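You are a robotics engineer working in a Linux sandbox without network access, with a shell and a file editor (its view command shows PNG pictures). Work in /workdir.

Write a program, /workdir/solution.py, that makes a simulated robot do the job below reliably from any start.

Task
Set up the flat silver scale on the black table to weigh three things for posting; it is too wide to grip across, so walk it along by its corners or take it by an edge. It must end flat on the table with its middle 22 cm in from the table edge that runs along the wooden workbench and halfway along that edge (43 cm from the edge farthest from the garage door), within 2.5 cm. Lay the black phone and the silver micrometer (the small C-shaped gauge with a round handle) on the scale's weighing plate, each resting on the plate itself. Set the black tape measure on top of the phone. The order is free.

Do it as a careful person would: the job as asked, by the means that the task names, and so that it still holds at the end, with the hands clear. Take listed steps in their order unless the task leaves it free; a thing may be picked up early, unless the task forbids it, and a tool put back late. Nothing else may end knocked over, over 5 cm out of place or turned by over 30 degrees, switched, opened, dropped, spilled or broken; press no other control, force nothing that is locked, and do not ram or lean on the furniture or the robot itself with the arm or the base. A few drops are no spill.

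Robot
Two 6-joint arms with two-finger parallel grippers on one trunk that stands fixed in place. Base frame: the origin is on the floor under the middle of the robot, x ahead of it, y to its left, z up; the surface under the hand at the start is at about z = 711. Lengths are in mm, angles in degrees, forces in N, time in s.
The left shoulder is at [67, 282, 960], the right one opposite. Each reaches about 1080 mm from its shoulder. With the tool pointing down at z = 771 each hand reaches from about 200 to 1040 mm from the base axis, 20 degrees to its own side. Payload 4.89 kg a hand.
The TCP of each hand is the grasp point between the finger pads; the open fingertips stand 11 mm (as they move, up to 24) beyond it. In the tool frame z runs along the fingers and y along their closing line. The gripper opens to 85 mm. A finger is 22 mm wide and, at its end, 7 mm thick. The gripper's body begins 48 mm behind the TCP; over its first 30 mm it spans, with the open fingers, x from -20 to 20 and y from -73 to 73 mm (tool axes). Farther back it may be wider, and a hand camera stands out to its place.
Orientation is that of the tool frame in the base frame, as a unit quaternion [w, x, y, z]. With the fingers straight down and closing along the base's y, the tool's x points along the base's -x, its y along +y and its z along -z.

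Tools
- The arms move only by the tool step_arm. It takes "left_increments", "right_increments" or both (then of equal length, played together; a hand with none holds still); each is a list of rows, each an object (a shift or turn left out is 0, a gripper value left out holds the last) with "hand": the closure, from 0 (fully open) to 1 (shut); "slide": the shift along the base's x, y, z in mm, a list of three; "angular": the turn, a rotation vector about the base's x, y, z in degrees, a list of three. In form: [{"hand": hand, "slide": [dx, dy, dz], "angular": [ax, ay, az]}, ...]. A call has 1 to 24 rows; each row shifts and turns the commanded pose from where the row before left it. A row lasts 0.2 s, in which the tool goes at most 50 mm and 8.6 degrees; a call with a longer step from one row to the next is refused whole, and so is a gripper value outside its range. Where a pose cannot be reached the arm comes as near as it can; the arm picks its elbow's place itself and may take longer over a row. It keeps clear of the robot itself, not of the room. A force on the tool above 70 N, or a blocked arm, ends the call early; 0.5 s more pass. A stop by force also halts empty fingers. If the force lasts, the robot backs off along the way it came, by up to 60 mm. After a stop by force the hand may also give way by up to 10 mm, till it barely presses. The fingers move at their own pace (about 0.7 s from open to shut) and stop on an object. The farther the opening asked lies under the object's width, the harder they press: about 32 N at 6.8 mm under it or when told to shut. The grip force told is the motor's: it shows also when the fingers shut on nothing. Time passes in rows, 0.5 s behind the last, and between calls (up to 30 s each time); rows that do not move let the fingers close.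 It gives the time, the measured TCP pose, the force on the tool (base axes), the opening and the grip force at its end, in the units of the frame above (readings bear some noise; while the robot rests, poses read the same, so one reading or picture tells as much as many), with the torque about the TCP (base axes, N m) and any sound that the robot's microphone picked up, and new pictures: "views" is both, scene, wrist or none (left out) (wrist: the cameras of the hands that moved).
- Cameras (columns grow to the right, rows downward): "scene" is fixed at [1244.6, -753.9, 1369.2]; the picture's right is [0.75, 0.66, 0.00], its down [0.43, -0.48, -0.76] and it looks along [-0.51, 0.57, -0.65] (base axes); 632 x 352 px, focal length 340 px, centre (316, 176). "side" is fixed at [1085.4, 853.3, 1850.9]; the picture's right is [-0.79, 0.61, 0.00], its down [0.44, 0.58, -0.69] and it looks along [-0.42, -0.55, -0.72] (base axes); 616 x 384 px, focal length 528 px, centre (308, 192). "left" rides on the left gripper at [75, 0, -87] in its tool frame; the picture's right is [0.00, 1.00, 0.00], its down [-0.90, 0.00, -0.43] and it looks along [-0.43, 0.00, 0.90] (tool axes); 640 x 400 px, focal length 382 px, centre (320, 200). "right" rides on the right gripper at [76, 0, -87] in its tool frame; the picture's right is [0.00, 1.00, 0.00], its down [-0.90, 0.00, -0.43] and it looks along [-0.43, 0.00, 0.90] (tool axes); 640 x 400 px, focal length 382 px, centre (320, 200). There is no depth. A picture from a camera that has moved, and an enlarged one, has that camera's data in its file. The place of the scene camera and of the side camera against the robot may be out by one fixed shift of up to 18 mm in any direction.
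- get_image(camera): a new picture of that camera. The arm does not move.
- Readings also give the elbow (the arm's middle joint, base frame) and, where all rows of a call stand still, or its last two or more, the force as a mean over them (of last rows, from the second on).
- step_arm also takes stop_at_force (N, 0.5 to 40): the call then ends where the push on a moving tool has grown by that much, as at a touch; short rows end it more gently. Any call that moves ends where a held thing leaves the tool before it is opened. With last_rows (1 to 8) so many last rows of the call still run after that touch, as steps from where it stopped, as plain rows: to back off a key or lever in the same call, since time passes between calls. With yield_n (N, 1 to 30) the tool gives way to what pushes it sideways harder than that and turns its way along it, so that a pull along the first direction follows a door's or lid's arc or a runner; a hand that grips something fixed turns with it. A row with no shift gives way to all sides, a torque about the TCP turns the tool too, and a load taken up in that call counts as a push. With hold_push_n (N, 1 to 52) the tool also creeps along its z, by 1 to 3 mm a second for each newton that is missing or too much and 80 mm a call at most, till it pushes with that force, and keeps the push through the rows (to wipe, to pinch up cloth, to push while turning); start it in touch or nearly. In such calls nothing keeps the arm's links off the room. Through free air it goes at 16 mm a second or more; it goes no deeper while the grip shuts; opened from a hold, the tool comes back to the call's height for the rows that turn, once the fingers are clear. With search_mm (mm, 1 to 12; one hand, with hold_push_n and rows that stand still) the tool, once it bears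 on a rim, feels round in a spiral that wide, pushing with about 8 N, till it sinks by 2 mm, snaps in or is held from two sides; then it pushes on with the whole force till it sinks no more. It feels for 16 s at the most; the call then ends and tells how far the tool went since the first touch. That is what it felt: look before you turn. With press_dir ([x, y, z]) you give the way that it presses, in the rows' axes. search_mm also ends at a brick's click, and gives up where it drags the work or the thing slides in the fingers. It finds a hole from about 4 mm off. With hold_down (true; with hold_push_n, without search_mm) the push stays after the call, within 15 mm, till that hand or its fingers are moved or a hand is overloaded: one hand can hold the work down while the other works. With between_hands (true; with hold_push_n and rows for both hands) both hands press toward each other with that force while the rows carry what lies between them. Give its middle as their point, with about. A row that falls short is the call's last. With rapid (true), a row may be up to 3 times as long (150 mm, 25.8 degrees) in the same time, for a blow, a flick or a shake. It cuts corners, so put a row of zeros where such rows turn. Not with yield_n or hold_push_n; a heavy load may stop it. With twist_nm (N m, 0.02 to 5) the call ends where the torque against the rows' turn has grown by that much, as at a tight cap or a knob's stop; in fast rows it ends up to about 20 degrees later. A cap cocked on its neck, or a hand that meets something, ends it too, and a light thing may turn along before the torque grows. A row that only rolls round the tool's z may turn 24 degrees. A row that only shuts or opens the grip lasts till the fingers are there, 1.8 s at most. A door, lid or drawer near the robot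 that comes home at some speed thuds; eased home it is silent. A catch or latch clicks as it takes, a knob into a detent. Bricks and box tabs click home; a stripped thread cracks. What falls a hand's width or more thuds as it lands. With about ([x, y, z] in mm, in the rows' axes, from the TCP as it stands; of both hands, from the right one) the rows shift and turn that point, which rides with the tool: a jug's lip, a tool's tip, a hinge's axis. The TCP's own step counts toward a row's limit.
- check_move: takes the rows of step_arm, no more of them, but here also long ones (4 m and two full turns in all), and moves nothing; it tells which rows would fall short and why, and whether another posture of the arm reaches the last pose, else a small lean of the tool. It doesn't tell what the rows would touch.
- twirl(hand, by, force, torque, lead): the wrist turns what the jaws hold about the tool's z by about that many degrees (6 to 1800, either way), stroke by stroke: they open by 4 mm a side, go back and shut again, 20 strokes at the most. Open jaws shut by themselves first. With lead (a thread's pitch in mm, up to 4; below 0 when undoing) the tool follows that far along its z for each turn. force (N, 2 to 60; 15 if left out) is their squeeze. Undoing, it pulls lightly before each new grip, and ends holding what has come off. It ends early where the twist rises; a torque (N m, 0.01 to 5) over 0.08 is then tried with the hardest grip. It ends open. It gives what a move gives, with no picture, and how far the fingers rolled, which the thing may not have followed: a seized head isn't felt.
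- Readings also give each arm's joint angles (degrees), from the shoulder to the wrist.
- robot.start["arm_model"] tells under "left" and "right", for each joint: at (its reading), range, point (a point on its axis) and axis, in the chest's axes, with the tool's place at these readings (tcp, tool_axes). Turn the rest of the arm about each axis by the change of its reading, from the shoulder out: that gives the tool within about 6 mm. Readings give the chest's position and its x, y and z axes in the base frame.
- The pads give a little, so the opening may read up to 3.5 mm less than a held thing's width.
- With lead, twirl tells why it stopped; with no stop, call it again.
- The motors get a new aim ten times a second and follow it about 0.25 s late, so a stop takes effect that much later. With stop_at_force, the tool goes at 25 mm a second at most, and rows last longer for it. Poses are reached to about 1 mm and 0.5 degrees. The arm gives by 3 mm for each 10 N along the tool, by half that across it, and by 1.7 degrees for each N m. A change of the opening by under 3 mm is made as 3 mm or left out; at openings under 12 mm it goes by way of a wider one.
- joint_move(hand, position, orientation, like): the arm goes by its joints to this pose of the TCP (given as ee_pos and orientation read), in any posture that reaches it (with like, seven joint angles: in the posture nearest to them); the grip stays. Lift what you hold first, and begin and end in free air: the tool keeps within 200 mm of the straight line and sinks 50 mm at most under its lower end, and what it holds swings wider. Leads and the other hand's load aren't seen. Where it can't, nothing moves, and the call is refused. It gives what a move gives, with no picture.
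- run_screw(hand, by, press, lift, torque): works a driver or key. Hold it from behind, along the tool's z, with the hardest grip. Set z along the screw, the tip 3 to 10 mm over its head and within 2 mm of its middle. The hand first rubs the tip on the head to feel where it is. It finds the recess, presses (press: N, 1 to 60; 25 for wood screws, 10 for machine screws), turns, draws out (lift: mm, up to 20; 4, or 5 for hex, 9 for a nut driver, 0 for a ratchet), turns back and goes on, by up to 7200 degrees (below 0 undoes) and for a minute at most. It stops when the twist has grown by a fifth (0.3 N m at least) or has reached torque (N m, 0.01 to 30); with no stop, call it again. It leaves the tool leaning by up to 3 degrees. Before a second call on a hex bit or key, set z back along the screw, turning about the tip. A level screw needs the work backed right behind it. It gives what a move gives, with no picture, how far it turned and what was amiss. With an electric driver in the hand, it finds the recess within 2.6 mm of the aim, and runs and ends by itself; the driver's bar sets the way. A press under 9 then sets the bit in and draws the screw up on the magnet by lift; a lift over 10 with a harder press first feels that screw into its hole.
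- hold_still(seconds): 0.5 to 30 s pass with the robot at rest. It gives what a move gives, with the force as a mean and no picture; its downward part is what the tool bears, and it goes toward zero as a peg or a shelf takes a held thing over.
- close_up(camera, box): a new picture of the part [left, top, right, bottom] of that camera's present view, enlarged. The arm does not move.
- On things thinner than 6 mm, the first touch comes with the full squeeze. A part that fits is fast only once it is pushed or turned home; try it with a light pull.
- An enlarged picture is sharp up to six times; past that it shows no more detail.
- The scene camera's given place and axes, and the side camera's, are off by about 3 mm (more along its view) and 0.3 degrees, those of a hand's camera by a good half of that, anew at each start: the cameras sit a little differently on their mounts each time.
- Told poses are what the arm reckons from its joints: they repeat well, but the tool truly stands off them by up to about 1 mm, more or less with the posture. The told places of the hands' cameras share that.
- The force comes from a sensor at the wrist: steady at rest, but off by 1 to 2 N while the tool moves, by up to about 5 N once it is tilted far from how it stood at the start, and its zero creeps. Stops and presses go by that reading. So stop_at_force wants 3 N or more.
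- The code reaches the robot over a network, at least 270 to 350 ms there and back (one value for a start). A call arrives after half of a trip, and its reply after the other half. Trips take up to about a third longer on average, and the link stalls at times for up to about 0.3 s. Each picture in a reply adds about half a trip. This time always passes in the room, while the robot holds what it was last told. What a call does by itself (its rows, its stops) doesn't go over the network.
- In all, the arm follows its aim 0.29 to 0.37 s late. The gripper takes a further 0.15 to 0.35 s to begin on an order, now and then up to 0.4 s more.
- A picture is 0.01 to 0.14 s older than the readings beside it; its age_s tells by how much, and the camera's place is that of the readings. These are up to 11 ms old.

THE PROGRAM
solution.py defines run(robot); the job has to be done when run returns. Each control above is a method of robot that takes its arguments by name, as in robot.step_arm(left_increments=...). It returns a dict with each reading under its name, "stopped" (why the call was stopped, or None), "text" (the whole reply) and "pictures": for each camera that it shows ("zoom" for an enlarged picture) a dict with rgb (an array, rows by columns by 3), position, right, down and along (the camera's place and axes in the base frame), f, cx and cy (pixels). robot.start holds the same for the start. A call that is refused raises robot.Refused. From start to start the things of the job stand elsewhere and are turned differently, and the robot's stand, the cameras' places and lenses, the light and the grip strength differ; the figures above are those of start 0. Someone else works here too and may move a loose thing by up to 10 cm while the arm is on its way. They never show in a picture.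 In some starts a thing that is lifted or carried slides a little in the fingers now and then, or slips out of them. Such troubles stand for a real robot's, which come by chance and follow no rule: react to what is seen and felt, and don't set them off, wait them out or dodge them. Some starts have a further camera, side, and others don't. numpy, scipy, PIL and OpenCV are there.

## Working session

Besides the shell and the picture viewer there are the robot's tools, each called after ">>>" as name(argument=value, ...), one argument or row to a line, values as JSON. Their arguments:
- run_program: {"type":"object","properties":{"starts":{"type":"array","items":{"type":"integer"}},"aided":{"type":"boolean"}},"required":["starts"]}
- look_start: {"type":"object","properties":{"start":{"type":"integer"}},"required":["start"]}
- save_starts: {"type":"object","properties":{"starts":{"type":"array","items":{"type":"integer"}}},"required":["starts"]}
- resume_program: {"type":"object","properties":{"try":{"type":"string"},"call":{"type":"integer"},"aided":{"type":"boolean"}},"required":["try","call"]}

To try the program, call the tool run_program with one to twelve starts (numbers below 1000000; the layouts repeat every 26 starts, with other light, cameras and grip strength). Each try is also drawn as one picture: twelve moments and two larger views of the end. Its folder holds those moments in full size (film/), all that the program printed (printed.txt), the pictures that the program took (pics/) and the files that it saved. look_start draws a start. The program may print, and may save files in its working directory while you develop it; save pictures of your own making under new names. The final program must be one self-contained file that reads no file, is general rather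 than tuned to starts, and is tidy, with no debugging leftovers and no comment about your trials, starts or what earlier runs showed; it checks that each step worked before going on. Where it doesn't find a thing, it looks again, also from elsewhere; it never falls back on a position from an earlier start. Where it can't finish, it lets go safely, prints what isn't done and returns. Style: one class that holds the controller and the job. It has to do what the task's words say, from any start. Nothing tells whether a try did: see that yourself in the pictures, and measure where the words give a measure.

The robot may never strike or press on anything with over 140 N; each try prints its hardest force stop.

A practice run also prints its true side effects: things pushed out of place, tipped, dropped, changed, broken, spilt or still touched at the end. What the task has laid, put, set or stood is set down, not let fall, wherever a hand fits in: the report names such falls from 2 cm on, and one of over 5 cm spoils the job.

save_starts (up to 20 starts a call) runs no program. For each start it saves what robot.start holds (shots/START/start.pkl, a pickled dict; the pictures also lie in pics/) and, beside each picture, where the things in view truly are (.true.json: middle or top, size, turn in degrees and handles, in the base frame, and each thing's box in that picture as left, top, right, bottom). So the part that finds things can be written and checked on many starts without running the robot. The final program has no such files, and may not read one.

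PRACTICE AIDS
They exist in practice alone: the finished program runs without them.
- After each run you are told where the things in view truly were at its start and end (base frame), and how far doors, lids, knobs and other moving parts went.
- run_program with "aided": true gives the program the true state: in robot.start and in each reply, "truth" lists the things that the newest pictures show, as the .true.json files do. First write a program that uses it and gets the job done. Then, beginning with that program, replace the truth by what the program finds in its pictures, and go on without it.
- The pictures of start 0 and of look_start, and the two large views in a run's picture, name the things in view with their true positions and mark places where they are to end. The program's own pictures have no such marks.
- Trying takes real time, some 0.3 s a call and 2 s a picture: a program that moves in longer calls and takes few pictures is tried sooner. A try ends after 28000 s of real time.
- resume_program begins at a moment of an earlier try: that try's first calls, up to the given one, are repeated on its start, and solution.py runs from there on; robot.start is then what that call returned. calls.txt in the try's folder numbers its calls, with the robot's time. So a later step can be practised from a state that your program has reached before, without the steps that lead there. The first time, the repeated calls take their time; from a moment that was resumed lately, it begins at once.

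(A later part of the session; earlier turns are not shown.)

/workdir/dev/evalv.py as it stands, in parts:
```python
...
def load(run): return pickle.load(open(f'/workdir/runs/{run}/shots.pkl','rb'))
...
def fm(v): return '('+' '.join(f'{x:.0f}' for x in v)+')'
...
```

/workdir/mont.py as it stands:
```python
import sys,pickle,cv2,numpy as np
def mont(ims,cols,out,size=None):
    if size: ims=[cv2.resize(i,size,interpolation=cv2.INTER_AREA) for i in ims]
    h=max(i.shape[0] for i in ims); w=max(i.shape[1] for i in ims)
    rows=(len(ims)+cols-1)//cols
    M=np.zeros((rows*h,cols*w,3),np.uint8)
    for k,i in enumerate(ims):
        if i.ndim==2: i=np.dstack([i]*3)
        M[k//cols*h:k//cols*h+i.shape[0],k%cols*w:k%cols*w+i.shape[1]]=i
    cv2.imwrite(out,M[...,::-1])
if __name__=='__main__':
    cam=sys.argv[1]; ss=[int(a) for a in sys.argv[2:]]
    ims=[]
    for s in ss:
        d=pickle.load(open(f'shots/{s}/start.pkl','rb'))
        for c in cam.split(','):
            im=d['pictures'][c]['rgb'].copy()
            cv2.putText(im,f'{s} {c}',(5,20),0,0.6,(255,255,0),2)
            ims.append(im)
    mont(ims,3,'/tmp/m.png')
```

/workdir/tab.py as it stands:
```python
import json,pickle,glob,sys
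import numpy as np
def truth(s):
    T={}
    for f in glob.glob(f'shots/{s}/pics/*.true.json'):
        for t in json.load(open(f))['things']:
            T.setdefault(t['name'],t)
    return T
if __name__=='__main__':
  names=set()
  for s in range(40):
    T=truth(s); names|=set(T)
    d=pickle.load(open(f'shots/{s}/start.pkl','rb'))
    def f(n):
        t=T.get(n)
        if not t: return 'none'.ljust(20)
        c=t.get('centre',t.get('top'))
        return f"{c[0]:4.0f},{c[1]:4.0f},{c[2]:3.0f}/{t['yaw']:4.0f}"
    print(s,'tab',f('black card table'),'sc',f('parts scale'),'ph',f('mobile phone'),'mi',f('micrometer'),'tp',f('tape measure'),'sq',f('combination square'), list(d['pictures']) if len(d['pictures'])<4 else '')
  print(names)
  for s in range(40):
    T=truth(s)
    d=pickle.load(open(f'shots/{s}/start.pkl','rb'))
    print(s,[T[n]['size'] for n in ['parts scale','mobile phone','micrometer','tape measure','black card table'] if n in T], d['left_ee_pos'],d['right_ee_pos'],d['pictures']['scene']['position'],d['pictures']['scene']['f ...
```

```bash
cd /workdir && cat src/d_vision.py
```

```text
# ------------------------------------------------------------------ vision

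def project(picture, points):
    """Pixel coordinates (column, row) of points given by x, y and height."""
    rays = points - picture["position"]
    depth = np.maximum(rays @ picture["along"], 1.0)
    return np.stack([picture["cx"] - 0.5 + picture["f"] * (rays @ picture["right"]) / depth,
                     picture["cy"] - 0.5 + picture["f"] * (rays @ picture["down"]) / depth], -1).astype(np.float32)


def sample(image, pixels):
    return cv2.remap(image, pixels, None, cv2.INTER_LINEAR, borderValue=0)


def clear_pixels(picture, tcp, axes, opening):
    """1 where a hand's picture shows the room, 0 where it shows the hand's own fingers."""
    clear = np.ones(picture["rgb"].shape[:2], np.float32)
    inner, tip = opening / 2 - 2, fingertip(opening)
    sections = [(13, inner + 12, tip + 2), (14, inner + 19, tip - 20), (17, inner + 24, tip - 34), (21, inner + 50, -42)]
    for side in (-1, 1):
        for pair in zip(sections, sections[1:]):
            corners = [(sx * x, side * y, z) for x, outer, z in pair for sx in (-1, 1) for y in (inner, outer)]
            pixels = project(picture, tcp + np.array(corners) @ axes.T)
            cv2.fillConvexPoly(clear, cv2.convexHull(pixels.astype(np.int32)), 0)
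    return clear


def brightness(picture, blur):
    return np.log(cv2.GaussianBlur(picture["rgb"].astype(np.float32).mean(2), (0, 0), blur) + 8)


def slopes(image, clear, faint):
    """Gradient as a complex image, scaled so that every clear edge has a height of about 1."""
    gx, gy = (cv2.Sobel(image, cv2.CV_32F, k, 1 - k, scale=0.125) * clear for k in (1, 0))
    return (gx + 1j * gy) / np.sqrt(3 * cv2.GaussianBlur(gx * gx + gy * gy, (0, 0), 2.5) + faint ** 2)


def guesses(pictures, edges, middle, span, rests, yaws, cell, count):
    """The likeliest places of a shape within span of middle, from the pictures laid flat side by side."""
    extent = norm(edges[:, :2], axis=1).max()
    n = fft.next_fast_len(int(2 * (span + extent) / cell))
    steps = (np.arange(n) - n // 2) * cell
    level = rests + np.median(edges[:, 2])
    grid = np.dstack(np.meshgrid(middle[0] + steps, middle[1] + steps) + (np.full((n, n), level),))
    field, views = np.zeros((n, n), np.complex64), np.zeros((n, n), np.float32)
    for picture in pictures:
        pixels = project(picture, grid)
        pixel_size = (picture["position"][2] - level) / picture["f"]
        clear = cv2.erode((sample(picture["clear"], pixels) > 0.99).astype(np.float32), np.ones((3, 3)))
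        field += slopes(sample(brightness(picture, 0.6 * cell / pixel_size), pixels), clear, 0.05)
        views += clear
    field /= np.maximum(views, 1)
    spectra = fft.fft2(np.stack([field, field ** 2 / (np.abs(field) + 1e-6)]))
    sided = edges[:, 5] != 0
    best, best_yaw = np.full((n, n), -1.0), np.zeros((n, n))
    for yaw in yaws:
        column, row = np.round(turned(edges[:, :2], yaw) / cell).astype(int).T
        normal = turned(edges[:, 3:5], yaw + 90) @ [1, 1j]
        pattern = np.zeros((2, n, n), np.complex64)
        np.add.at(pattern, (1 - sided, row, column), np.where(sided, normal * edges[:, 5], normal ** 2) * edges[:, 6])
        match = fft.ifft2((spectra * fft.fft2(pattern).conj()).sum(0)).real
        best_yaw[match > best] = yaw
        best = np.maximum(best, match)
    best[np.maximum.outer(np.abs(steps), np.abs(steps)) > span] = -1
    places = []
    for _ in range(count):
        row, column = np.unravel_index(best.argmax(), best.shape)
        places.append(np.array([*grid[row, column, :2], best_yaw[row, column], rests]))
        cv2.circle(best, (int(column), int(row)), 5, -1, -1)
    return places


def agreement(pictures, edges, places, blur):
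    """For each place: how well the shape's edges in view match the pictures, and the share that is in view."""
    c, s = heading(places[:, 2:3])
    x, y, z, tx, ty, side, weight = edges.T
    points = np.stack([places[:, :1] + c * x - s * y, places[:, 1:2] + s * x + c * y, places[:, 3:] + z], -1)
    tangents = np.stack([c * tx - s * ty, s * tx + c * ty, 0 * c * tx], -1)
    total = views = 0
    for picture in pictures:
        if blur not in picture["slopes"]:
            field = slopes(brightness(picture, blur), picture["clear"], 0.04 / blur ** 0.5)
            picture["slopes"][blur] = np.dstack([field.real, field.imag, picture["clear"]])
        pixels = project(picture, points)
        run = (project(picture, points + tangents) - pixels) @ np.complex64([1, 1j])
        seen = sample(picture["slopes"][blur], pixels)
        across = (seen[..., 0] + 1j * seen[..., 1]) * 1j * run.conj() / (np.abs(run) + 1e-6)
        total = total + np.where(side != 0, side * across.real, (across ** 2).real / (np.abs(across) + 1e-6))
        views = views + seen[..., 2]
    share = np.minimum(views, 1) @ weight / weight.sum()
    return (total / np.maximum(views, 1)) @ weight / weight.sum() / np.maximum(share, 0.05), share


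def fit(pictures, edges, place, free_height=False):
    """Move a place uphill to where the shape matches best; gives the place, its match and its share in view."""
    lever = np.sqrt((edges[:, :2] ** 2).sum(1).mean())
    ranges = [(0, -1, 1)] * 3 + [(0, -1, 1) if free_height else (0,)]
    moves = np.stack(np.meshgrid(*ranges), -1).reshape(-1, 4) * [1, 1, np.degrees(1 / lever), 2]
    pixel_size = min(p["position"][2] / p["f"] for p in pictures)
    for blur, stride in [(3.0, 2.0), (1.6, 1.0), (0.9, 0.5), (0.9, 0.15)]:
        for _ in range(12):
            trials = place + moves * stride * pixel_size
            match, share = agreement(pictures, edges, trials, blur)
            k = np.argmax(match * np.sqrt(share))
            place = trials[k]
            if k == 0:
                break
    return place, match[k], share[k]


def key_contrast(picture, place):
    """How clearly the phone's side keys stand out where they belong if it lies at this place."""
    x, y = np.meshgrid(np.arange(-55.0, 47), np.arange(-40.5, -37.5, 0.5))
    keys = sum((first < x[0]) & (x[0] < last) for first, last in PHONE_KEYS)
    points = np.dstack([to_base(place, np.dstack([x, y])), np.full(x.shape, place[3] + 7.5)])
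    return np.abs(sample(brightness(picture, 0.9), project(picture, points)) @ (keys - keys.mean())).max() / keys.sum()


def clutter(pictures, polygon):
    """How much stands out from the bare table in a polygon; what no picture shows counts as clutter."""
    (x0, y0), (x1, y1) = polygon.min(0), polygon.max(0)
    grid = np.dstack(np.meshgrid(np.arange(x0, x1, 3), np.arange(y0, y1, 3), [0]))
    inside = cv2.fillConvexPoly(np.zeros(grid.shape[:2]), np.int32((hull(polygon) - (x0, y0)) / 3), 1) > 0
    total = views = 0
    for picture in pictures:
        pixels, window = project(picture, grid), np.ones((3, 3))
        clear = cv2.erode(sample(picture["clear"], pixels), window) > 0.99
        total = total + cv2.morphologyEx(sample(picture["smooth"], pixels), cv2.MORPH_GRADIENT, window) * clear
        views = views + clear
    return np.percentile(np.where(views > 0, total / np.maximum(views, 1), 1)[inside], 98)
```

```bash
cd /workdir && cat src/f_job.py
```

```text
# ------------------------------------------------------------------ the job

OPEN = 85.0
TRAVEL_HEIGHT = 130
PARKED = {"left": np.array([420.0, 520, 350, 0, 0, 0]), "right": np.array([420.0, -420, 350, 0, 0, 0])}
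OTHER = {"left": "right", "right": "left"}
WRIST_SENSE = {"left": 1, "right": -1}
SURVEYS = [[(380, 220), (660, 220), (960, 200), (800, -60), (560, -80)],
           [(420, 320), (700, 320), (1050, 300), (1000, 60), (700, 60), (400, 60), (450, -180), (750, -180)]]
GOAL = (0, 430 - 220)  # from the middle of the table, which measures 860 each way
ON_PLATE = {"phone": [(-18, -33, 0), (-18, -33, 180)], "micrometer": [(-33, 43, 180), (-3, 45, 0)]}
RIM_LEAN = 35
RIM_OPENING = 30
MOST_STEPS = 16


class Weighing:
    def __init__(self, robot):
        self.robot = robot
        self.readings = robot.start
        self.camera_shift = {}
        self.overview = []
        self.table = None
        self.places = {}
        self.handled = None

    # -------------------------------------------------------------- controller

    def pose(self, hand):
        """The measured pose, its yaw counted on through whole turns of the wrist."""
        w, x, y, z = self.readings[hand + "_orientation"]
        axes = Rotation.from_quat([x, y, z, w]).as_matrix()
        lean = np.degrees(np.arccos(min(1, -axes[2, 2]))) * heading(bearing(axes[:, 2]))
        pose = np.r_[np.subtract(self.readings[hand + "_ee_pos"], (0, 0, TABLE_Z)), 0, lean]
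        joints = self.readings[hand + "_joint angles"]
        pose[3] = wrap(-bearing(tool_axes(pose).T @ axes[:, 0]), WRIST_SENSE[hand] * (joints[6] - joints[0]))
        return pose

    def opening(self, hand):
        return self.readings[hand + "_grip_width"]

    def rows(self, hand, path, pace, swing=8.3):
        """Rows of at most pace mm and swing degrees that lead through the poses of a path."""
        pose, rows = self.pose(hand), []
        for goal in path:
            change = goal - pose
            count = int(max(norm(change[:3]) / pace, (abs(change[3]) + norm(change[4:])) / swing)) + 1
            for _ in range(count):
                turn = Rotation.from_matrix(tool_axes(pose + change / count) @ tool_axes(pose).T)
                rows.append({"slide": (change[:3] / count).tolist(), "angular": turn.as_rotvec(degrees=True).tolist()})
                pose = pose + change / count
        return rows

    def play(self, hand, rows, **options):
        for k in range(0, len(rows), 24):
            self.readings = self.robot.step_arm(**{hand + "_increments": rows[k:k + 24]}, **options)
            if self.readings["stopped"]:
                break
        return self.readings["stopped"]

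    def move(self, hand, *path, pace=45, **options):
        """Straight moves that have to arrive, unless stop_at_force ends them; tells whether it did."""
        stopped = self.play(hand, self.rows(hand, path, pace), **options)
        if stopped and options:
            return True
        miss = self.pose(hand) - path[-1]
        if stopped or norm(miss[:3]) > 5 or norm(miss[3:]) > 4:
            raise RuntimeError(f"the {hand} hand did not arrive: {stopped or 'out of reach'}")
        return False

    def feel(self, hand, pose, pace=1, force=5):
        return self.move(hand, pose, pace=pace, stop_at_force=force)

    def set_opening(self, hand, width):
        self.play(hand, [{"hand": float(np.clip(1 - width / OPEN, 0, 1))}, {}])

    def route(self, hand, pose):
        """The way to a pose over everything that lies on the table."""
        return [at_height(p, max(p[2], TRAVEL_HEIGHT)) for p in (self.pose(hand), pose)] + [pose]

    def park(self, hand):
        if norm(self.pose(hand) - PARKED[hand]) > 10:
            self.move(hand, *self.route(hand, PARKED[hand]))

    def reaches(self, hand, first, *further):
        """Whether a hand can go through these poses once the other is parked."""
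        self.park(OTHER[hand])
        rows = self.rows(hand, self.route(hand, first) + list(further), 200, 70)
        try:
            return "every row is in reach" in self.robot.check_move(**{hand + "_increments": rows})["text"]
        except self.robot.Refused:
            return False

    def travel(self, hand, pose):
        self.park(OTHER[hand])
        *over, last = self.route(hand, pose)
        if norm(self.pose(hand)[:2] - pose[:2]) < 15 and norm(self.pose(hand)[3:] - pose[3:]) < 10:
            over = []
        self.move(hand, *over, last)

    @staticmethod
    def hands_for(spot):
        return ("left", "right") if spot[1] > 100 else ("right", "left")

    # -------------------------------------------------------------- looking

    def picture(self, hand):
        self.play(hand, [{}])
        picture = dict(self.robot.get_image(camera=hand)["pictures"][hand], slopes={})
        pose = self.pose(hand)
        picture["position"] = np.subtract(picture["position"], (0, 0, TABLE_Z))
        picture["clear"] = clear_pixels(picture, pose[:3], tool_axes(pose), self.opening(hand))
        picture["position"] += tool_axes(pose) @ self.camera_shift.get(hand, np.zeros(3))
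        picture["smooth"] = brightness(picture, 1.6)
        return picture

    def view(self, spot, distance):
        """A picture of a spot on the table from as nearly straight above as an arm reaches."""
        for hand in self.hands_for(spot):
            for lean in (-25, -12, 0, 12, 25):
                pose = np.array([spot[0], spot[1], 0.0, 0, lean, 0])
                pose[:3] -= tool_axes(pose) @ (distance * np.array([-0.43, 0, 0.9]) + [75, 0, -87])
                if self.reaches(hand, pose, shifted(pose, (20, 0))):
                    self.travel(hand, pose)
                    if self.opening(hand) < OPEN - 3:
                        self.set_opening(hand, OPEN)
                    return self.picture(hand)
        raise RuntimeError("no camera can be brought over the table there")

    def supports(self, name):
        """What a thing may rest on, the highest first, as (name, height of its top)."""
        below = {"scale": [], "phone": ["scale"]}.get(name, ["phone", "scale"])
        return [(other, self.places[other][3] + THINGS[other]["top"]) for other in below if other in self.places]

    def rest_height(self, name, spot):
        for other, height in self.supports(name):
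            if depth_in(footprint(other, self.places[other]), spot) > 0:
                return height
        return 0

    def candidates(self, name, pictures, middle, span):
        """Where a thing may lie within span of middle, as (match, place), the likeliest first."""
        searches = [(middle, span, 0)]
        searches += [(self.places[other], 100, height) for other, height in self.supports(name)
                     if np.abs(self.places[other][:2] - middle[:2]).max() < span + 100]
        found = []
        for centre, reach, height in searches:
            edges = THINGS[name]["edges"](height > 0)
            yaws = np.arange(0, 180 if name == "phone" else 360, 6 if name == "tape" else 3)
            for guess in guesses(pictures, edges, centre, reach, height, yaws, 2.0, 4):
                for flip in (0, 180) if name == "scale" else (0,):
                    place, match, share = fit(pictures, edges, guess + [0, 0, flip, 0])
                    if self.rest_height(name, place) == height:
                        found.append((match * np.sqrt(share), place))
        return sorted(found, key=lambda f: -f[0])

    def find(self, name, picture, near):
        """Search a picture for a thing; note its place and tell whether it was there."""
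        for match, place in self.candidates(name, [picture], near, 130)[:1]:
            if match > THINGS[name]["match"]:
                if name == "phone":
                    place = max(place, place + [0, 0, 180, 0], key=lambda p: key_contrast(picture, p))
                self.places[name] = place
                return True
        return False

    def survey(self):
        """Find the table and every thing anew, each checked from close by; what is missed is sought from elsewhere."""
        self.places, self.overview = {}, []
        for spots in SURVEYS:
            self.overview += [self.view(spot, 420) for spot in spots]
            if self.table is None:
                edges = table_edges()
                starts = guesses(self.overview, edges, np.mean(spots, 0), 400, 0, np.arange(-15, 16), 5.0, 2)
                table, match, _ = max((fit(self.overview, edges, start) for start in starts), key=lambda f: f[1])
                if match < 0.35:
                    continue
                self.table = table
            for name in [n for n in THINGS if n not in self.places]:
                for _, place in self.candidates(name, self.overview, self.table, 450)[:3]:
                    if self.find(name, self.view(place, 330), place):
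                        break
            if len(self.places) == len(THINGS):
                return
        missing = ["table"] if self.table is None else [n for n in THINGS if n not in self.places]
        raise RuntimeError("not found: " + ", ".join(missing))

    def look(self, name):
        """Look at a thing again from above, and at all that should lie close to it."""
        spot = self.places[name][:2]
        picture = self.view(spot, 330)
        for other in THINGS:
            if norm(self.places[other][:2] - spot) < 120 and not self.find(other, picture, self.places[other]):
                return self.survey()

    def confirm(self, name, hand):
        """Make sure with a last picture that a thing still lies where the fingers expect it."""
        before = self.places[name]
        place, match, share = fit([self.picture(hand)], THINGS[name]["edges"](before[3] > 0), before)
        if match < 0.3 or norm(place[:2] - before[:2]) > 7:
            raise RuntimeError(f"the {name} is not where it was")

    # -------------------------------------------------------------- the scale

    def goal(self):
        return to_base(self.table, GOAL)

    def drags(self):
        """Holds on the rim by which the scale slides straight to its goal, as (pose, areas swept), the best first."""
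        place = self.places["scale"]
        way = self.goal() - place[:2]
        options = []
        for point, outward in RIM_HOLDS:
            hold = np.r_[to_base(place, point), place[2] + outward]
            ahead, aside = turned(hold[:2] - place[:2], -bearing(way))
            low = swept(to_base(hold, oblong(28, 15, x=28)), way)
            high = swept(to_base(hold, oblong(60, 30, x=60)), way)
            body = swept(footprint("scale", place), way)
            lanes = {name: [body, high if name == "tape" else low] for name in LOOSE}
            cost = abs(aside) + (30 + norm(way)) * (ahead < 0) + 5 * (outward % 90 > 0) + 20 * len(self.blockers(lanes))
            pose = np.r_[hold[:2] + 1.5 * heading(hold[2]), 32, wrap(hold[2] + 90), -RIM_LEAN * heading(hold[2])]
            options.append((cost, pose, lanes))
        return [option[1:] for option in sorted(options, key=lambda o: o[0])]

    def blockers(self, lanes):
        return [name for name in reversed(LOOSE)
                if min(gap(lane, footprint(name, self.places[name])) for lane in lanes[name]) < 8]

    def move_scale(self):
        way = self.goal() - self.places["scale"][:2]
        for pose, lanes in self.drags()[:12]:
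            for name in self.blockers(lanes):
                return self.transfer(name, self.free_places(name, lanes[name]))
            for hand in ("left", "right"):
                for yaw in sorted((pose[3], wrap(pose[3] + 180)), key=abs):
                    pose[3] = yaw
                    out = -20 * pose[4:] / RIM_LEAN
                    if self.reaches(hand, shifted(pose, out), pose, shifted(pose, way), shifted(pose, way + out),
                                    shifted(pose, way + out, TRAVEL_HEIGHT)):
                        return self.drag(hand, pose, way)
        raise RuntimeError("no hand reaches the rim of the scale")

    def drag(self, hand, pose, way):
        """Put one fingertip under the plate's rim and the other over it, pinch it and pull the scale along."""
        self.handled = "scale"
        out = -17 * pose[4:] / RIM_LEAN
        self.travel(hand, shifted(pose, out, 60))
        self.set_opening(hand, RIM_OPENING)
        if self.feel(hand, shifted(pose, out, 4), pace=4):
            raise RuntimeError("something lies where the finger has to go")
        self.confirm("scale", hand)
        if not self.feel(hand, shifted(pose, out, -7)):
            raise RuntimeError("the table was not felt")
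        pose = at_height(pose, self.pose(hand)[2] + 1.2)
        try:
            self.move(hand, shifted(pose, out), pose, pace=3)
            self.set_opening(hand, 0)
            if self.opening(hand) < 7:
                raise RuntimeError("the fingers did not shut on the rim")
            self.play(hand, self.rows(hand, [shifted(self.pose(hand), way)], 10))
        finally:
            self.set_opening(hand, RIM_OPENING)
            self.move(hand, shifted(self.pose(hand), 1.2 * out, 1), pace=6)
        self.places["scale"][:2] += self.pose(hand)[:2] - pose[:2] - 1.2 * out

    # -------------------------------------------------------------- the loose things

    def targets(self, name):
        """The places where a thing is to end."""
        if name == "tape":
            phone, yaw = self.places["phone"], self.places["tape"][2]
            return [np.r_[phone[:2], yaw + turn, phone[3] + THINGS["phone"]["top"]] for turn in (0, 90, -90)]
        scale = self.places["scale"]
        return [np.r_[to_base(scale, (x, y)), scale[2] + yaw, THINGS["scale"]["top"]] for x, y, yaw in ON_PLATE[name]]

    def free_places(self, name, lanes):
        """Bare spots of the table near a thing, clear of the lanes and of the other things."""
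        place, options = self.places[name], []
        taken = lanes + [footprint(other, self.places[other]) for other in THINGS]
        table = to_base(self.table, oblong(430, 430, 80))
        room = hull([corner + 20 * heading(a) for corner in THINGS[name]["outline"] for a in range(0, 360, 45)])
        for distance in range(60, 301, 30):
            for angle in range(0, 360, 15):
                for turn in (0, 45, -45, 90):
                    target = np.r_[place[:2] + distance * heading(angle), place[2] + turn, 0]
                    area = to_base(target, room)
                    if min(depth_in(table, p) for p in area) > 0 and all(gap(area, t) > 10 for t in taken):
                        options.append((distance + abs(turn) + 2000 * clutter(self.overview, area), target))
        return [target for _, target in sorted(options, key=lambda o: o[0])[:4]]

    @staticmethod
    def grip_pose(name, place, yaw):
        """The pose that grips a thing lying at place, turned whichever way is nearer to yaw."""
        thing = THINGS[name]
        return np.r_[to_base(place, thing["grip"]), place[3] + thing["tips"] + fingertip(thing["width"]),
                     yaw + wrap(2 * (place[2] + thing["closing"] + 90 - yaw)) / 2, 0, 0]

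    def plan_transfer(self, name, targets):
        """The hand, the yaw to grip with, the target and the turn on the way that suit the arms best."""
        place, options = self.places[name], []
        for rank, target in enumerate(targets):
            for near in (-180, 0, 180):
                start = self.grip_pose(name, place, near)
                turn = wrap(target[2] - place[2])
                camera = start[:2] - 100 * heading(start[3])
                cost = abs(turn) + abs(start[3]) / 2 + norm(camera - self.goal()) + 10 * rank
                options.append((cost, start, self.grip_pose(name, target, start[3] + turn), target, turn))
        for hand in self.hands_for(place):
            for _, start, end, target, turn in sorted(options, key=lambda o: o[0]):
                path = [shifted(pose, up=up, turn=spare) for pose in (start, end)
                        for up, spare in [(60, 6), (-6, -6), (60, 0)]]
                if self.reaches(hand, *path):
                    return hand, start[3], target, turn
        raise RuntimeError(f"no hand reaches both the {name} and its place")

    def hover(self, name, hand, yaw, turn=0):
        """Stand just above a thing and find it again in the hand's picture."""
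        before = self.places[name]
        self.travel(hand, shifted(at_height(self.grip_pose(name, before, yaw), before[3] + THINGS[name]["top"] + 42),
                                  turn=turn))
        if self.opening(hand) < OPEN - 3:
            self.set_opening(hand, OPEN)
        found = self.find(name, self.picture(hand), before)
        change = self.places[name] - before
        return found and norm(change[:2]) < 12 and abs(wrap(2 * change[2])) < 16

    def aim(self, name, hand, yaw):
        """Hover over a thing. Seeing it from two sides first tells how far the camera is off on its mount."""
        if hand in self.camera_shift:
            return self.hover(name, hand, yaw)
        pose = shifted(self.grip_pose(name, self.places[name], yaw), up=50)
        turns = (t for t in (180, -180, 140, -140) if self.reaches(hand, pose, shifted(pose, turn=1.03 * t)))
        if not self.hover(name, hand, yaw, next(turns, 0)):
            return False
        first, first_axes = self.places[name], tool_axes(self.pose(hand))
        if not self.hover(name, hand, yaw):
            return False
        axes = tool_axes(self.pose(hand))
        shift = np.r_[np.linalg.lstsq((axes - first_axes)[:2, :2] + 1e-3, (first - self.places[name])[:2], None)[0], 0]
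        if norm(shift) < 7:
            self.camera_shift[hand] = shift
            self.places[name][:2] += (axes @ shift)[:2]
        return True

    def transfer(self, name, targets):
        thing, self.handled = THINGS[name], name
        hand, yaw, target, turn = self.plan_transfer(name, targets)
        if not self.aim(name, hand, yaw):
            raise RuntimeError(f"the {name} is not where it was")
        place = self.places[name]
        start = self.grip_pose(name, place, yaw)
        end = self.grip_pose(name, target, start[3] + turn)
        wide = min(OPEN, thing["width"] + 12)
        self.move(hand, at_height(start, place[3] + thing["top"] + 28))
        self.set_opening(hand, wide)
        if self.feel(hand, start, pace=3, force=6):
            raise RuntimeError(f"a finger touched something on the way down to the {name}")
        self.confirm(name, hand)
        self.set_opening(hand, thing["width"] - 10)
        try:
            if not self.holds(name, hand):
                raise RuntimeError(f"the fingers did not shut on the {name}")
            height = 8 + max(self.places[other][3] + THINGS[other]["top"] for other in THINGS if other != name)
            height = max(height, target[3] + 14, place[3] + 14)
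            self.move(hand, shifted(start, up=height - place[3]), pace=10)
            self.move(hand, shifted(end, up=height - target[3]), pace=20)
            self.held(name, hand)
            if not self.holds(name, hand):
                raise RuntimeError(f"the {name} slipped out")
            if not (self.feel(hand, shifted(end, up=3), pace=3) or self.feel(hand, shifted(end, up=-6))):
                raise RuntimeError(f"nothing bears the {name} at its place")
        except RuntimeError:
            if self.holds(name, hand):
                self.feel(hand, at_height(self.pose(hand), start[2] - place[3] - 3), pace=2)
            raise
        finally:
            self.set_opening(hand, wide)
            self.move(hand, shifted(self.pose(hand), up=40), pace=10)
            self.places[name][:2] += self.pose(hand)[:2] - start[:2]

    def held(self, name, hand):
        pass

    def holds(self, name, hand):
        return abs(self.opening(hand) - THINGS[name]["width"]) < 5

    # -------------------------------------------------------------- the whole job

    def is_done(self, name):
        if any(other not in self.places for other in THINGS):
            return False
        place = self.places[name]
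        if name == "scale":
            loaded = any(self.places[other][3] > 0 for other in LOOSE)
            return norm(place[:2] - self.goal()) < (17 if loaded else 9)
        return any(place[3] == target[3] and norm(place[:2] - target[:2]) < 13 and abs(wrap(place[2] - target[2])) < 10
                   for target in self.targets(name))

    def open_steps(self):
        return [name for name in THINGS if not self.is_done(name)]

    def step(self):
        """Look at what was handled last, then go on with the first open step; tells whether there was one."""
        if len(self.places) < len(THINGS):
            self.survey()
        else:
            self.look(self.handled or "scale")
        for name in self.open_steps():
            self.move_scale() if name == "scale" else self.transfer(name, self.targets(name))
            return True
        return False

    def run(self):
        for _ in range(MOST_STEPS):
            try:
                if not self.step():
                    break
            except (RuntimeError, self.robot.Refused) as trouble:
                print(f"Setback: {trouble}.")
                self.camera_shift = {}
        for hand in PARKED:
            self.park(hand)
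        print("Not done:", ", ".join(self.open_steps())) if self.open_steps() else print("Done.")


def run(robot):
    Weighing(robot).run()
```

```bash
cd /workdir && ls dev runs && cat dev/log.py dev/evalv.py dev/show.py dev/crutch.py; cat ev.sh
```

```text
dev:
base.py
base2.py
base3.py
crutch.py
e1.py
e2.py
e3.py
e4.py
e5.py
e6.py
evalv.py
lay.py
lay2.py
log.py
show.py
t1.py
t2.py
trk.py
vis0.py
x1.py
x2.py
x3.py

runs:
003_start15
004_start0
005_start20
006_start20
007_start20
008_start1
008_start13
008_start15
009_start9
010_start0
010_start15
011_start0
012_start0
013_start20
014_start1
014_start13
015_start11
015_start12
015_start15
015_start2
015_start21
015_start3
015_start7
015_start8
016_start21
016_start9
017_start14
017_start21


# ---- development logging
import pickle, sys, time, traceback
CRUTCH=False
NAMES={'scale':'parts scale','phone':'mobile phone','micrometer':'micrometer','tape':'tape measure','table':'black card table'}
def true_place(T,n):
    t=T.get(NAMES[n])
    if not t: return np.full(4,np.nan)
    c=t.get('centre',t.get('top'))
    p=np.array([c[0],c[1],t['yaw']-(90 if n in('scale','table') else 0),0.])
    if n=='phone': p[:2]=to_base(p,[0,1.1])
    if n!='table': p[3]=round(t['foot_top_z'][0]-711+(2 if n=='micrometer' else 0))
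    return p
def fm(v): return '('+' '.join(f'{x:.0f}' for x in v)+')'
def f1(v): return '('+' '.join(f'{x:.1f}' for x in v)+')'
class Spy:
    def __init__(s,r): s._r=r; s.start=r.start; s.Refused=r.Refused; s.T={}; s.n=0; s.last={}; s.r=r.start; s.track=[]; s.see(r.start,'start')
    def see(s,r,k):
        for t in r.get('truth',[]) or []: s.T[t['name']]=t
        if 'left_ee_pos' not in r: return
        s.r=r; who=[f.name for f in traceback.extract_stack()[-7:-2]]
        s.track.append((s.n,who,{k:v for k,v in r.items() if k not in('pictures','truth','arm_model','text')},{n:s.T.get(NAMES[n]) for n in THINGS}))
        if r.get('stopped') and 'force on the tool changed' not in r['stopped']: print(f'  [{s.n}] STOP',r['stopped'][:90])
        if r.get('sound'): print(f'  [{s.n}] SOUND',r['sound'])
        for n in THINGS:
            p=true_place(s.T,n)
            if np.isnan(p[0]): continue
            q=s.last.setdefault(n,p)
            if norm((p-q)[[0,1,3]])>4 or abs(wrap(p[2]-q[2]))>4:
                d=min(norm(np.array(r[h+'_ee_pos'])-[q[0],q[1],711+q[3]]) for h in PARKED)
                print(f'  [{s.n}] MOVED {n} {fm(q)}->{fm(p)} tilt {s.T[NAMES[n]].get("tilt")} hand {d:.0f} w {r["left_grip_width"]:.0f}/{r["right_grip_width"]:.0f} in',who[-4:-1]); s.last[n]=p
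    def __getattr__(s,k):
        def f(**kw):
            r=getattr(s._r,k)(**kw); s.n+=1; s.see(r,k); return r
        return f
class Logged(Weighing):
    shots=[]
    def picture(s,hand):
        p=super().picture(hand)
        s.shots.append(dict(tag=sys._getframe(1).f_code.co_name+'<'+sys._getframe(2).f_code.co_name,cam=hand,call=s.robot.n,pic={k:v for k,v in p.items() if k not in('slopes','clear','smooth')},pose=s.pose(hand),w=s.opening(hand),truth={k:v for k,v in s.robot.T.items() if k in NAMES.values()},places={k:v.copy() for k,v in s.places.items()}))
        p['no']=len(s.shots)-1
        return p
    def candidates(s,*a):
        s.cand=super().candidates(*a); return s.cand
    def find(s,name,picture,near):
        ok=super().find(name,picture,near)
        tp=true_place(s.robot.T,name); pl=s.places[name] if ok else s.cand[0][1] if s.cand else tp*np.nan
        e=pl-tp; e[2]=wrap(e[2]); bad=not ok or norm(e[:2])>8 or abs(wrap(2*e[2]))>16
        print(f'  [{s.robot.n}] #{picture["no"]}',sys._getframe(1).f_code.co_name,name,'ok' if ok else 'MISS',f'{s.cand[0][0]:.2f}' if s.cand else '-',fm(pl),'err',f1(e),'BAD' if bad and not np.isnan(tp[0]) else '')
        if CRUTCH and bad and norm(tp[:2]-near[:2])<130 and s.robot.T[NAMES[name]].get('tilt',0)<8:
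            tp[3]=s.rest_height(name,tp); s.places[name]=tp; return True
        return ok
    def confirm(s,name,hand):
        try: super().confirm(name,hand)
        except RuntimeError:
            d=norm((true_place(s.robot.T,name)-s.places[name])[:2]); print(f'  #{len(s.shots)-1} confirm fails, truly off by {d:.0f}')
            if not CRUTCH or d>7: raise
    def transfer(s,name,targets):
        print(f'[{s.robot.n}] transfer',name,fm(s.places[name]),'->',fm(targets[0]) if targets else None); return super().transfer(name,targets)
    def plan_transfer(s,*a):
        r=super().plan_transfer(*a); print('   plan',r[0],round(r[1]),'turn',round(r[3])); return r
    def drag(s,hand,pose,way):
        print(f'[{s.robot.n}] drag',hand,fm(pose),'way',fm(way)); return super().drag(hand,pose,way)
    def survey(s):
        print(f'[{s.robot.n}] survey'); return super().survey()
    def set_opening(s,hand,w):
        o=s.opening(hand); f=s.readings[hand+'_ft_force']; super().set_opening(hand,w)
        if w<80 and (o<20 or w<o-11 and o<86 and w!=RIM_OPENING and abs(s.opening(hand)-w)>2): print(f'   fingers {o:.1f}->{s.opening(hand):.1f}',f1(f),f1(s.readings[hand+'_ft_force']))
    def held(s,name,hand):
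        if CRUTCH: s.picture(hand); s.shots[-1]['tag']='carried'
def run(robot):
    import contextlib
    j=Logged(Spy(robot)); t0=time.time()
    with open('log.txt','w',buffering=1) as f, contextlib.redirect_stdout(f):
        try: j.run()
        except Exception: traceback.print_exc(file=f); raise
        finally:
            if j.table is not None: print('table err',f1(j.table-true_place(j.robot.T,'table')),'real',round(time.time()-t0),'cpu',round(time.process_time()))
            pickle.dump(j.shots,open('shots.pkl','wb')); pickle.dump(j.robot.track,open('track.pkl','wb'))
import sys,pickle,glob,json,time,os
sys.path.insert(0,'/workdir'); sys.path.insert(0,'/workdir/dev')
for f in sorted(glob.glob('/workdir/src/*.py')): exec(open(f).read())
from tab import truth
from mont import mont
cv2.setNumThreads(1)
NAMES={'scale':'parts scale','phone':'mobile phone','micrometer':'micrometer','tape':'tape measure','table':'black card table'}
def true_place(T,n):
    t=T.get(NAMES[n])
    if not t: return np.full(4,np.nan)
    c=t.get('centre',t.get('top'))
    p=np.array([c[0],c[1],t['yaw']-(90 if n in('scale','table') else 0),0.])
    if n=='phone': p[:2]=to_base(p,[0,1.1])
    if n!='table':
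        p[3]=round(t['foot_top_z'][0]-711+(2 if n=='micrometer' else 0))
        for h in (0,18,29):
            if abs(p[3]-h)<2.5: p[3]=h
    return p
def load(run): return pickle.load(open(f'/workdir/runs/{run}/shots.pkl','rb'))
def prep(sh):
    p=dict(sh['pic']); p['clear']=clear_pixels(p,sh['pose'][:3],tool_axes(sh['pose']),sh['w']); p['slopes']={}; p['smooth']=brightness(p,1.6); return p
def draw(p,items,zoom=1,g=0.7,text=''):
    im=(255*(p['rgb']/255.)**g).astype(np.uint8); im[p['clear']<.5,2]=120
    im=cv2.resize(im,None,fx=zoom,fy=zoom,interpolation=cv2.INTER_CUBIC)
    for e,pl,col in items:
        uv=project(p,np.c_[to_base(pl,e[:,:2]),pl[3]+e[:,2]])
        for u,v in (uv+.5)*zoom-.5:
            if abs(u)<1e4 and abs(v)<1e4: cv2.circle(im,(int(round(u)),int(round(v))),1,col,-1)
    cv2.putText(im,text,(5,18),0,.55,(255,255,0),2)
    return im
def fm(v): return '('+' '.join(f'{x:.0f}' for x in v)+')'
def f1(v): return '('+' '.join(f'{x:.1f}' for x in v)+')'
# show.py run:idx[:thing] ...  -> /tmp/m.png, truth drawn in green
from evalv import *
ims=[]; C={}
for a in sys.argv[1:]:
    r,i,*n=a.split(':'); S=C.setdefault(r,None) or load(r); C[r]=S; sh=S[int(i)]; p=prep(sh); items=[]
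    for k in n:
        tp=true_place(sh['truth'],k); e=THINGS[k]['edges'](tp[3]>0); items.append((e,tp,(0,255,0)))
        pl,m,s=fit([p],e,tp); print(a,sh['tag'],f1(pl-tp),round(m,2),round(s,2))
    ims.append(draw(p,items,text=f'{r} {i} {sh["tag"]}'))
mont(ims,3 if len(ims)>4 or len(ims)==3 else 2,'/tmp/m.png')
CRUTCH=True
#!/bin/bash
# digest of the logs of a batch
for d in /workdir/runs/$1_*; do echo "== $(basename $d)"; python3 - $d/log.txt <<'PY'
import sys,re
for l in open(sys.argv[1]):
    l=l.rstrip()
    if 'MOVED' in l:
        if re.search(r"in \['(transfer|drag|move_scale|carry|feel)', '(transfer|drag|feel|set_opening|carry|move)'",l) and 'tilt' in l and int(re.search(r'tilt (\d+)',l).group(1))<6: continue
        print(l[:150]); continue
    if re.search(r' ok ',l) and 'BAD' not in l: continue
    if l.startswith('   plan') or l.startswith('   fingers') or l.endswith('survey') and l.startswith('[0]'): continue
    if re.match(r'\[\d+\] transfer',l): print(' '.join(l.split()[:3:2]),'aside' if l.endswith(' 0)') else '',end='; '); continue
    print(l[:150])
PY
done
```

View /workdir/start0/pics/000_side.png

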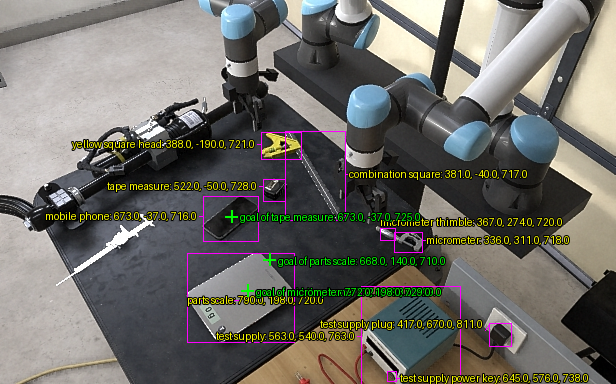

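```bash
cd /workdir && grep -v MOVED runs/015_start2/log.txt | head -70; cd dev; python3 - <<'E'
from evalv import *
S=load('015_start2')
for i,s in enumerate(S): print(i,s['tag'],s['cam'],fm(s['pose']),end=' | ')
E
```

```text
[0] survey
  [33] #5 survey scale MISS 0.45 (1027 86 0 0) err (-2.6 1.0 0.1 0.0) BAD
  [41] #6 survey phone MISS 0.31 (1095 242 91 0) err (376.9 295.1 -90.4 0.0) BAD
  [49] #7 survey phone MISS 0.34 (1090 239 90 0) err (372.2 292.5 -90.8 0.0) BAD
  [54] #8 survey phone MISS 0.37 (468 -83 76 0) err (-250.2 -29.5 -105.5 0.0) BAD
  [59] #9 survey micrometer ok 0.79 (488 325 117 0) err (-0.3 -1.5 0.0 0.0) 
  [64] #10 survey tape ok 0.45 (580 -80 274 0) err (0.2 0.4 0.5 0.0) 
  [111] #19 survey phone MISS 0.34 (873 -314 9 0) err (155.3 -260.8 -172.0 0.0) BAD
  [116] #20 survey phone ok 0.56 (715 -52 180 0) err (-2.7 0.9 -0.6 0.0) 
[118] drag left (918 103 32 -90 35 -0) way (-317 59)
   fingers 29.9->12.7 (0.0 -0.1 0.4) (-2.5 -0.6 2.9)
   fingers 12.0->30.4 (4.7 -0.9 3.0) (0.5 0.2 1.0)
  [135] #22 look scale MISS 0.44 (720 139 -0 0) err (0.4 -2.6 0.8 0.0) BAD
[135] transfer phone (715 -52 180 0) -> (701 109 -1 18)
   plan right 0 turn -1
  [142] #23 hover phone MISS 0.36 (718 -50 2 0) err (0.2 3.3 -179.4 0.0) BAD
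  [146] #24 hover phone MISS 0.38 (718 -50 -0 0) err (0.4 2.6 178.6 0.0) BAD
   fingers 85.3->76.7 (0.4 0.7 0.2) (-0.6 -0.5 3.2)
  [164] #27 look scale MISS 0.44 (720 141 -2 0) err (-0.1 -0.8 -0.6 0.0) BAD
  [164] #27 look phone ok 0.78 (699 108 179 18) err (-2.3 -1.2 0.5 0.0) 
[164] transfer micrometer (488 325 117 0) -> (688 186 179 18)
   plan left -153 turn 62
  [169] #28 hover micrometer ok 0.51 (488 325 118 0) err (0.4 -1.3 1.3 0.0) 
  [173] #29 hover micrometer ok 0.68 (489 326 116 0) err (0.5 -0.2 -1.0 0.0) 
   fingers 71.2->59.3 (0.6 0.0 0.2) (0.7 0.0 0.7)
  [180] STOP stopped in row 5 (left hand): the held thing left the tool; the commanded pose is now the 
Setback: the left hand did not arrive: stopped in row 5 (left hand): the held thing left the tool; the commanded pose is now the measured one.
  [187] #31 look micrometer ok 0.80 (486 331 123 0) err (-0.4 -1.0 -0.2 0.0) 
[187] transfer micrometer (486 331 123 0) -> (688 186 179 18)
   plan left -147 turn 56
  [192] #32 hover micrometer ok 0.53 (487 330 124 0) err (0.5 -1.6 1.2 0.0) 
  [196] #33 hover micrometer ok 0.70 (486 332 122 0) err (0.5 -0.0 -1.4 0.0) 
   fingers 71.2->59.3 (0.3 -0.5 0.4) (0.3 0.2 0.7)
  [215] #36 look scale ok 0.48 (720 142 -1 0) err (0.1 0.3 -0.2 0.0) 
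  [215] #36 look phone ok 0.70 (700 107 179 18) err (-1.3 -1.5 0.4 0.0) 
  [215] #36 look micrometer ok 0.70 (687 185 180 18) err (-1.0 -0.5 0.4 0.0) 
[215] transfer tape (580 -80 274 0) -> (700 107 274 29)
   plan right 184 turn 0
  [223] #37 hover tape ok 0.47 (580 -80 273 0) err (0.5 0.4 -0.9 0.0) 
  [227] #38 hover tape ok 0.48 (584 -79 274 0) err (3.7 1.3 -0.4 0.0) 
   fingers 67.1->55.9 (0.7 0.3 0.3) (0.6 0.3 0.4)
  [235] STOP stopped in row 9 (right hand): the held thing left the tool; the commanded pose is now the
Setback: the right hand did not arrive: stopped in row 9 (right hand): the held thing left the tool; the commanded pose is now the measured one.
  [243] #40 look scale MISS 0.44 (717 143 359 0) err (-3.0 0.6 0.1 0.0) BAD
  [243] #40 look phone ok 0.67 (701 111 178 18) err (-0.3 2.4 -0.9 0.0) 
  [243] #40 look tape ok 0.51 (632 2 270 0) err (-0.2 -1.4 0.1 0.0) 
[243] transfer tape (632 2 270 0) -> (701 111 270 29)
   plan right 0 turn 0
  [249] #41 hover tape ok 0.43 (635 2 270 0) err (3.0 -0.9 -0.2 0.0) 
  [253] #42 hover tape ok 0.47 (632 3 269 0) err (0.2 0.0 -0.9 0.0) 
   fingers 67.1->55.9 (0.6 0.2 0.2) (0.7 0.2 0.5)
  [272] #45 look scale MISS 0.44 (720 141 -1 0) err (-0.1 -0.7 -0.5 0.0) BAD
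  [272] #45 look phone ok 0.76 (699 108 179 18) err (-2.3 -1.0 0.2 0.0) 
  [272] #45 look micrometer ok 0.68 (687 185 180 18) err (-1.3 -1.0 0.2 0.0) 
  [272] #45 look tape ok 0.52 (699 110 271 29) err (0.2 -0.1 -0.4 0.0) 
Done.
table err (-3.2 -0.0 -0.1 0.0) real 195 cpu 17
0 view<survey left (407 220 309 -0 -25 0) | 1 view<survey left (687 220 309 -0 -25 0) | 2 view<survey left (854 200 291 0 0 -0) | 3 view<survey right (757 -60 306 -0 -12 -0) | 4 view<survey right (587 -80 308 0 -25 0) | 5 view<survey right (880 82 163 -0 25 -0) | 6 view<survey left (948 202 192 -0 12 0) | 7 view<survey left (949 242 162 0 25 0) | 8 view<survey right (497 -83 218 -0 -25 -0) | 9 view<survey left (514 325 218 0 -25 -0) | 10 view<survey right (607 -81 218 0 -25 0) | 11 view<survey left (447 320 309 -0 -25 0) | 12 view<survey left (727 321 308 0 -25 0) | 13 view<survey left (886 300 263 -0 11 -0) | 14 view<survey right (835 60 262 0 12 -0) | 15 view<survey right (657 60 307 0 -12 0) | 16 view<survey right (427 60 308 0 -25 -0) | 17 view<survey right (477 -180 308 0 -25 -0) | 18 view<survey right (707 -180 307 0 -12 0) | 19 view<survey right (865 -334 220 0 -12 -0) | 20 view<survey right (694 -39 220 -0 -12 0) | 21 confirm<confirm left (901 102 36 -90 35 0) | 22 view<look left (741 145 219 -0 -25 -0) | 23 hover<aim right (716 -52 54 180 0 -0) | 24 hover<aim right (721 -54 53 1 0 -0) | 25 confirm<confirm right (720 -53 15 1 0 0) | 26 carried right (703 109 56 -1 0 0) | 27 view<look left (730 110 218 -0 -25 0) | 28 hover<aim left (475 340 60 27 0 -0) | 29 hover<aim left (474 340 60 -152 0 -0) | 30 confirm<confirm left (476 341 21 -154 0 -0) | 31 view<look left (517 326 218 -0 -25 0) | 32 hover<aim left (471 344 60 33 -0 -0) | 33 hover<aim left (471 345 60 -146 -0 -0) | 34 confirm<confirm left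 (473 346 20 -149 0 -0) | 35 carried left (668 182 61 -91 0 -0) | 36 view<look left (710 166 218 0 -25 0) | 37 hover<aim right (577 -81 75 5 0 0) | 38 hover<aim right (578 -82 75 183 0 0) | 39 confirm<confirm right (579 -80 25 184 0 0) | 40 view<look right (690 45 217 0 -25 0) | 41 hover<aim right (629 -0 76 180 -0 -0) | 42 hover<aim right (632 2 75 -0 -0 -0) | 43 confirm<confirm right (631 2 25 -1 -0 -0) | 44 carried right (697 111 69 -0 -0 -0) | 45 view<look left (729 111 219 0 -25 0) | 
```

```bash
cd /workdir/dev; python3 show.py 015_start2:1:scale:phone 015_start2:3:phone:tape 015_start2:5:scale 015_start2:22:scale 015_start2:23:phone 015_start2:20:phone
```

```text
015_start2:1:scale:phone view<survey (0.0 0.0 0.0 0.0) 0.0 0.0
015_start2:1:scale:phone view<survey (-0.7 -2.9 0.1 0.0) 0.64 0.7
015_start2:3:phone:tape view<survey (-3.4 1.2 -0.5 0.0) 0.57 1.0
015_start2:3:phone:tape view<survey (0.0 0.0 0.0 0.0) 0.0 0.0
015_start2:5:scale view<survey (-2.6 0.9 0.1 0.0) 0.45 1.0
015_start2:22:scale view<look (0.4 -2.5 0.8 0.0) 0.44 1.0
015_start2:23:phone hover<aim (-0.2 -0.1 0.1 0.0) 0.38 1.0
015_start2:20:phone view<survey (-2.8 0.8 -0.6 0.0) 0.56 1.0
```

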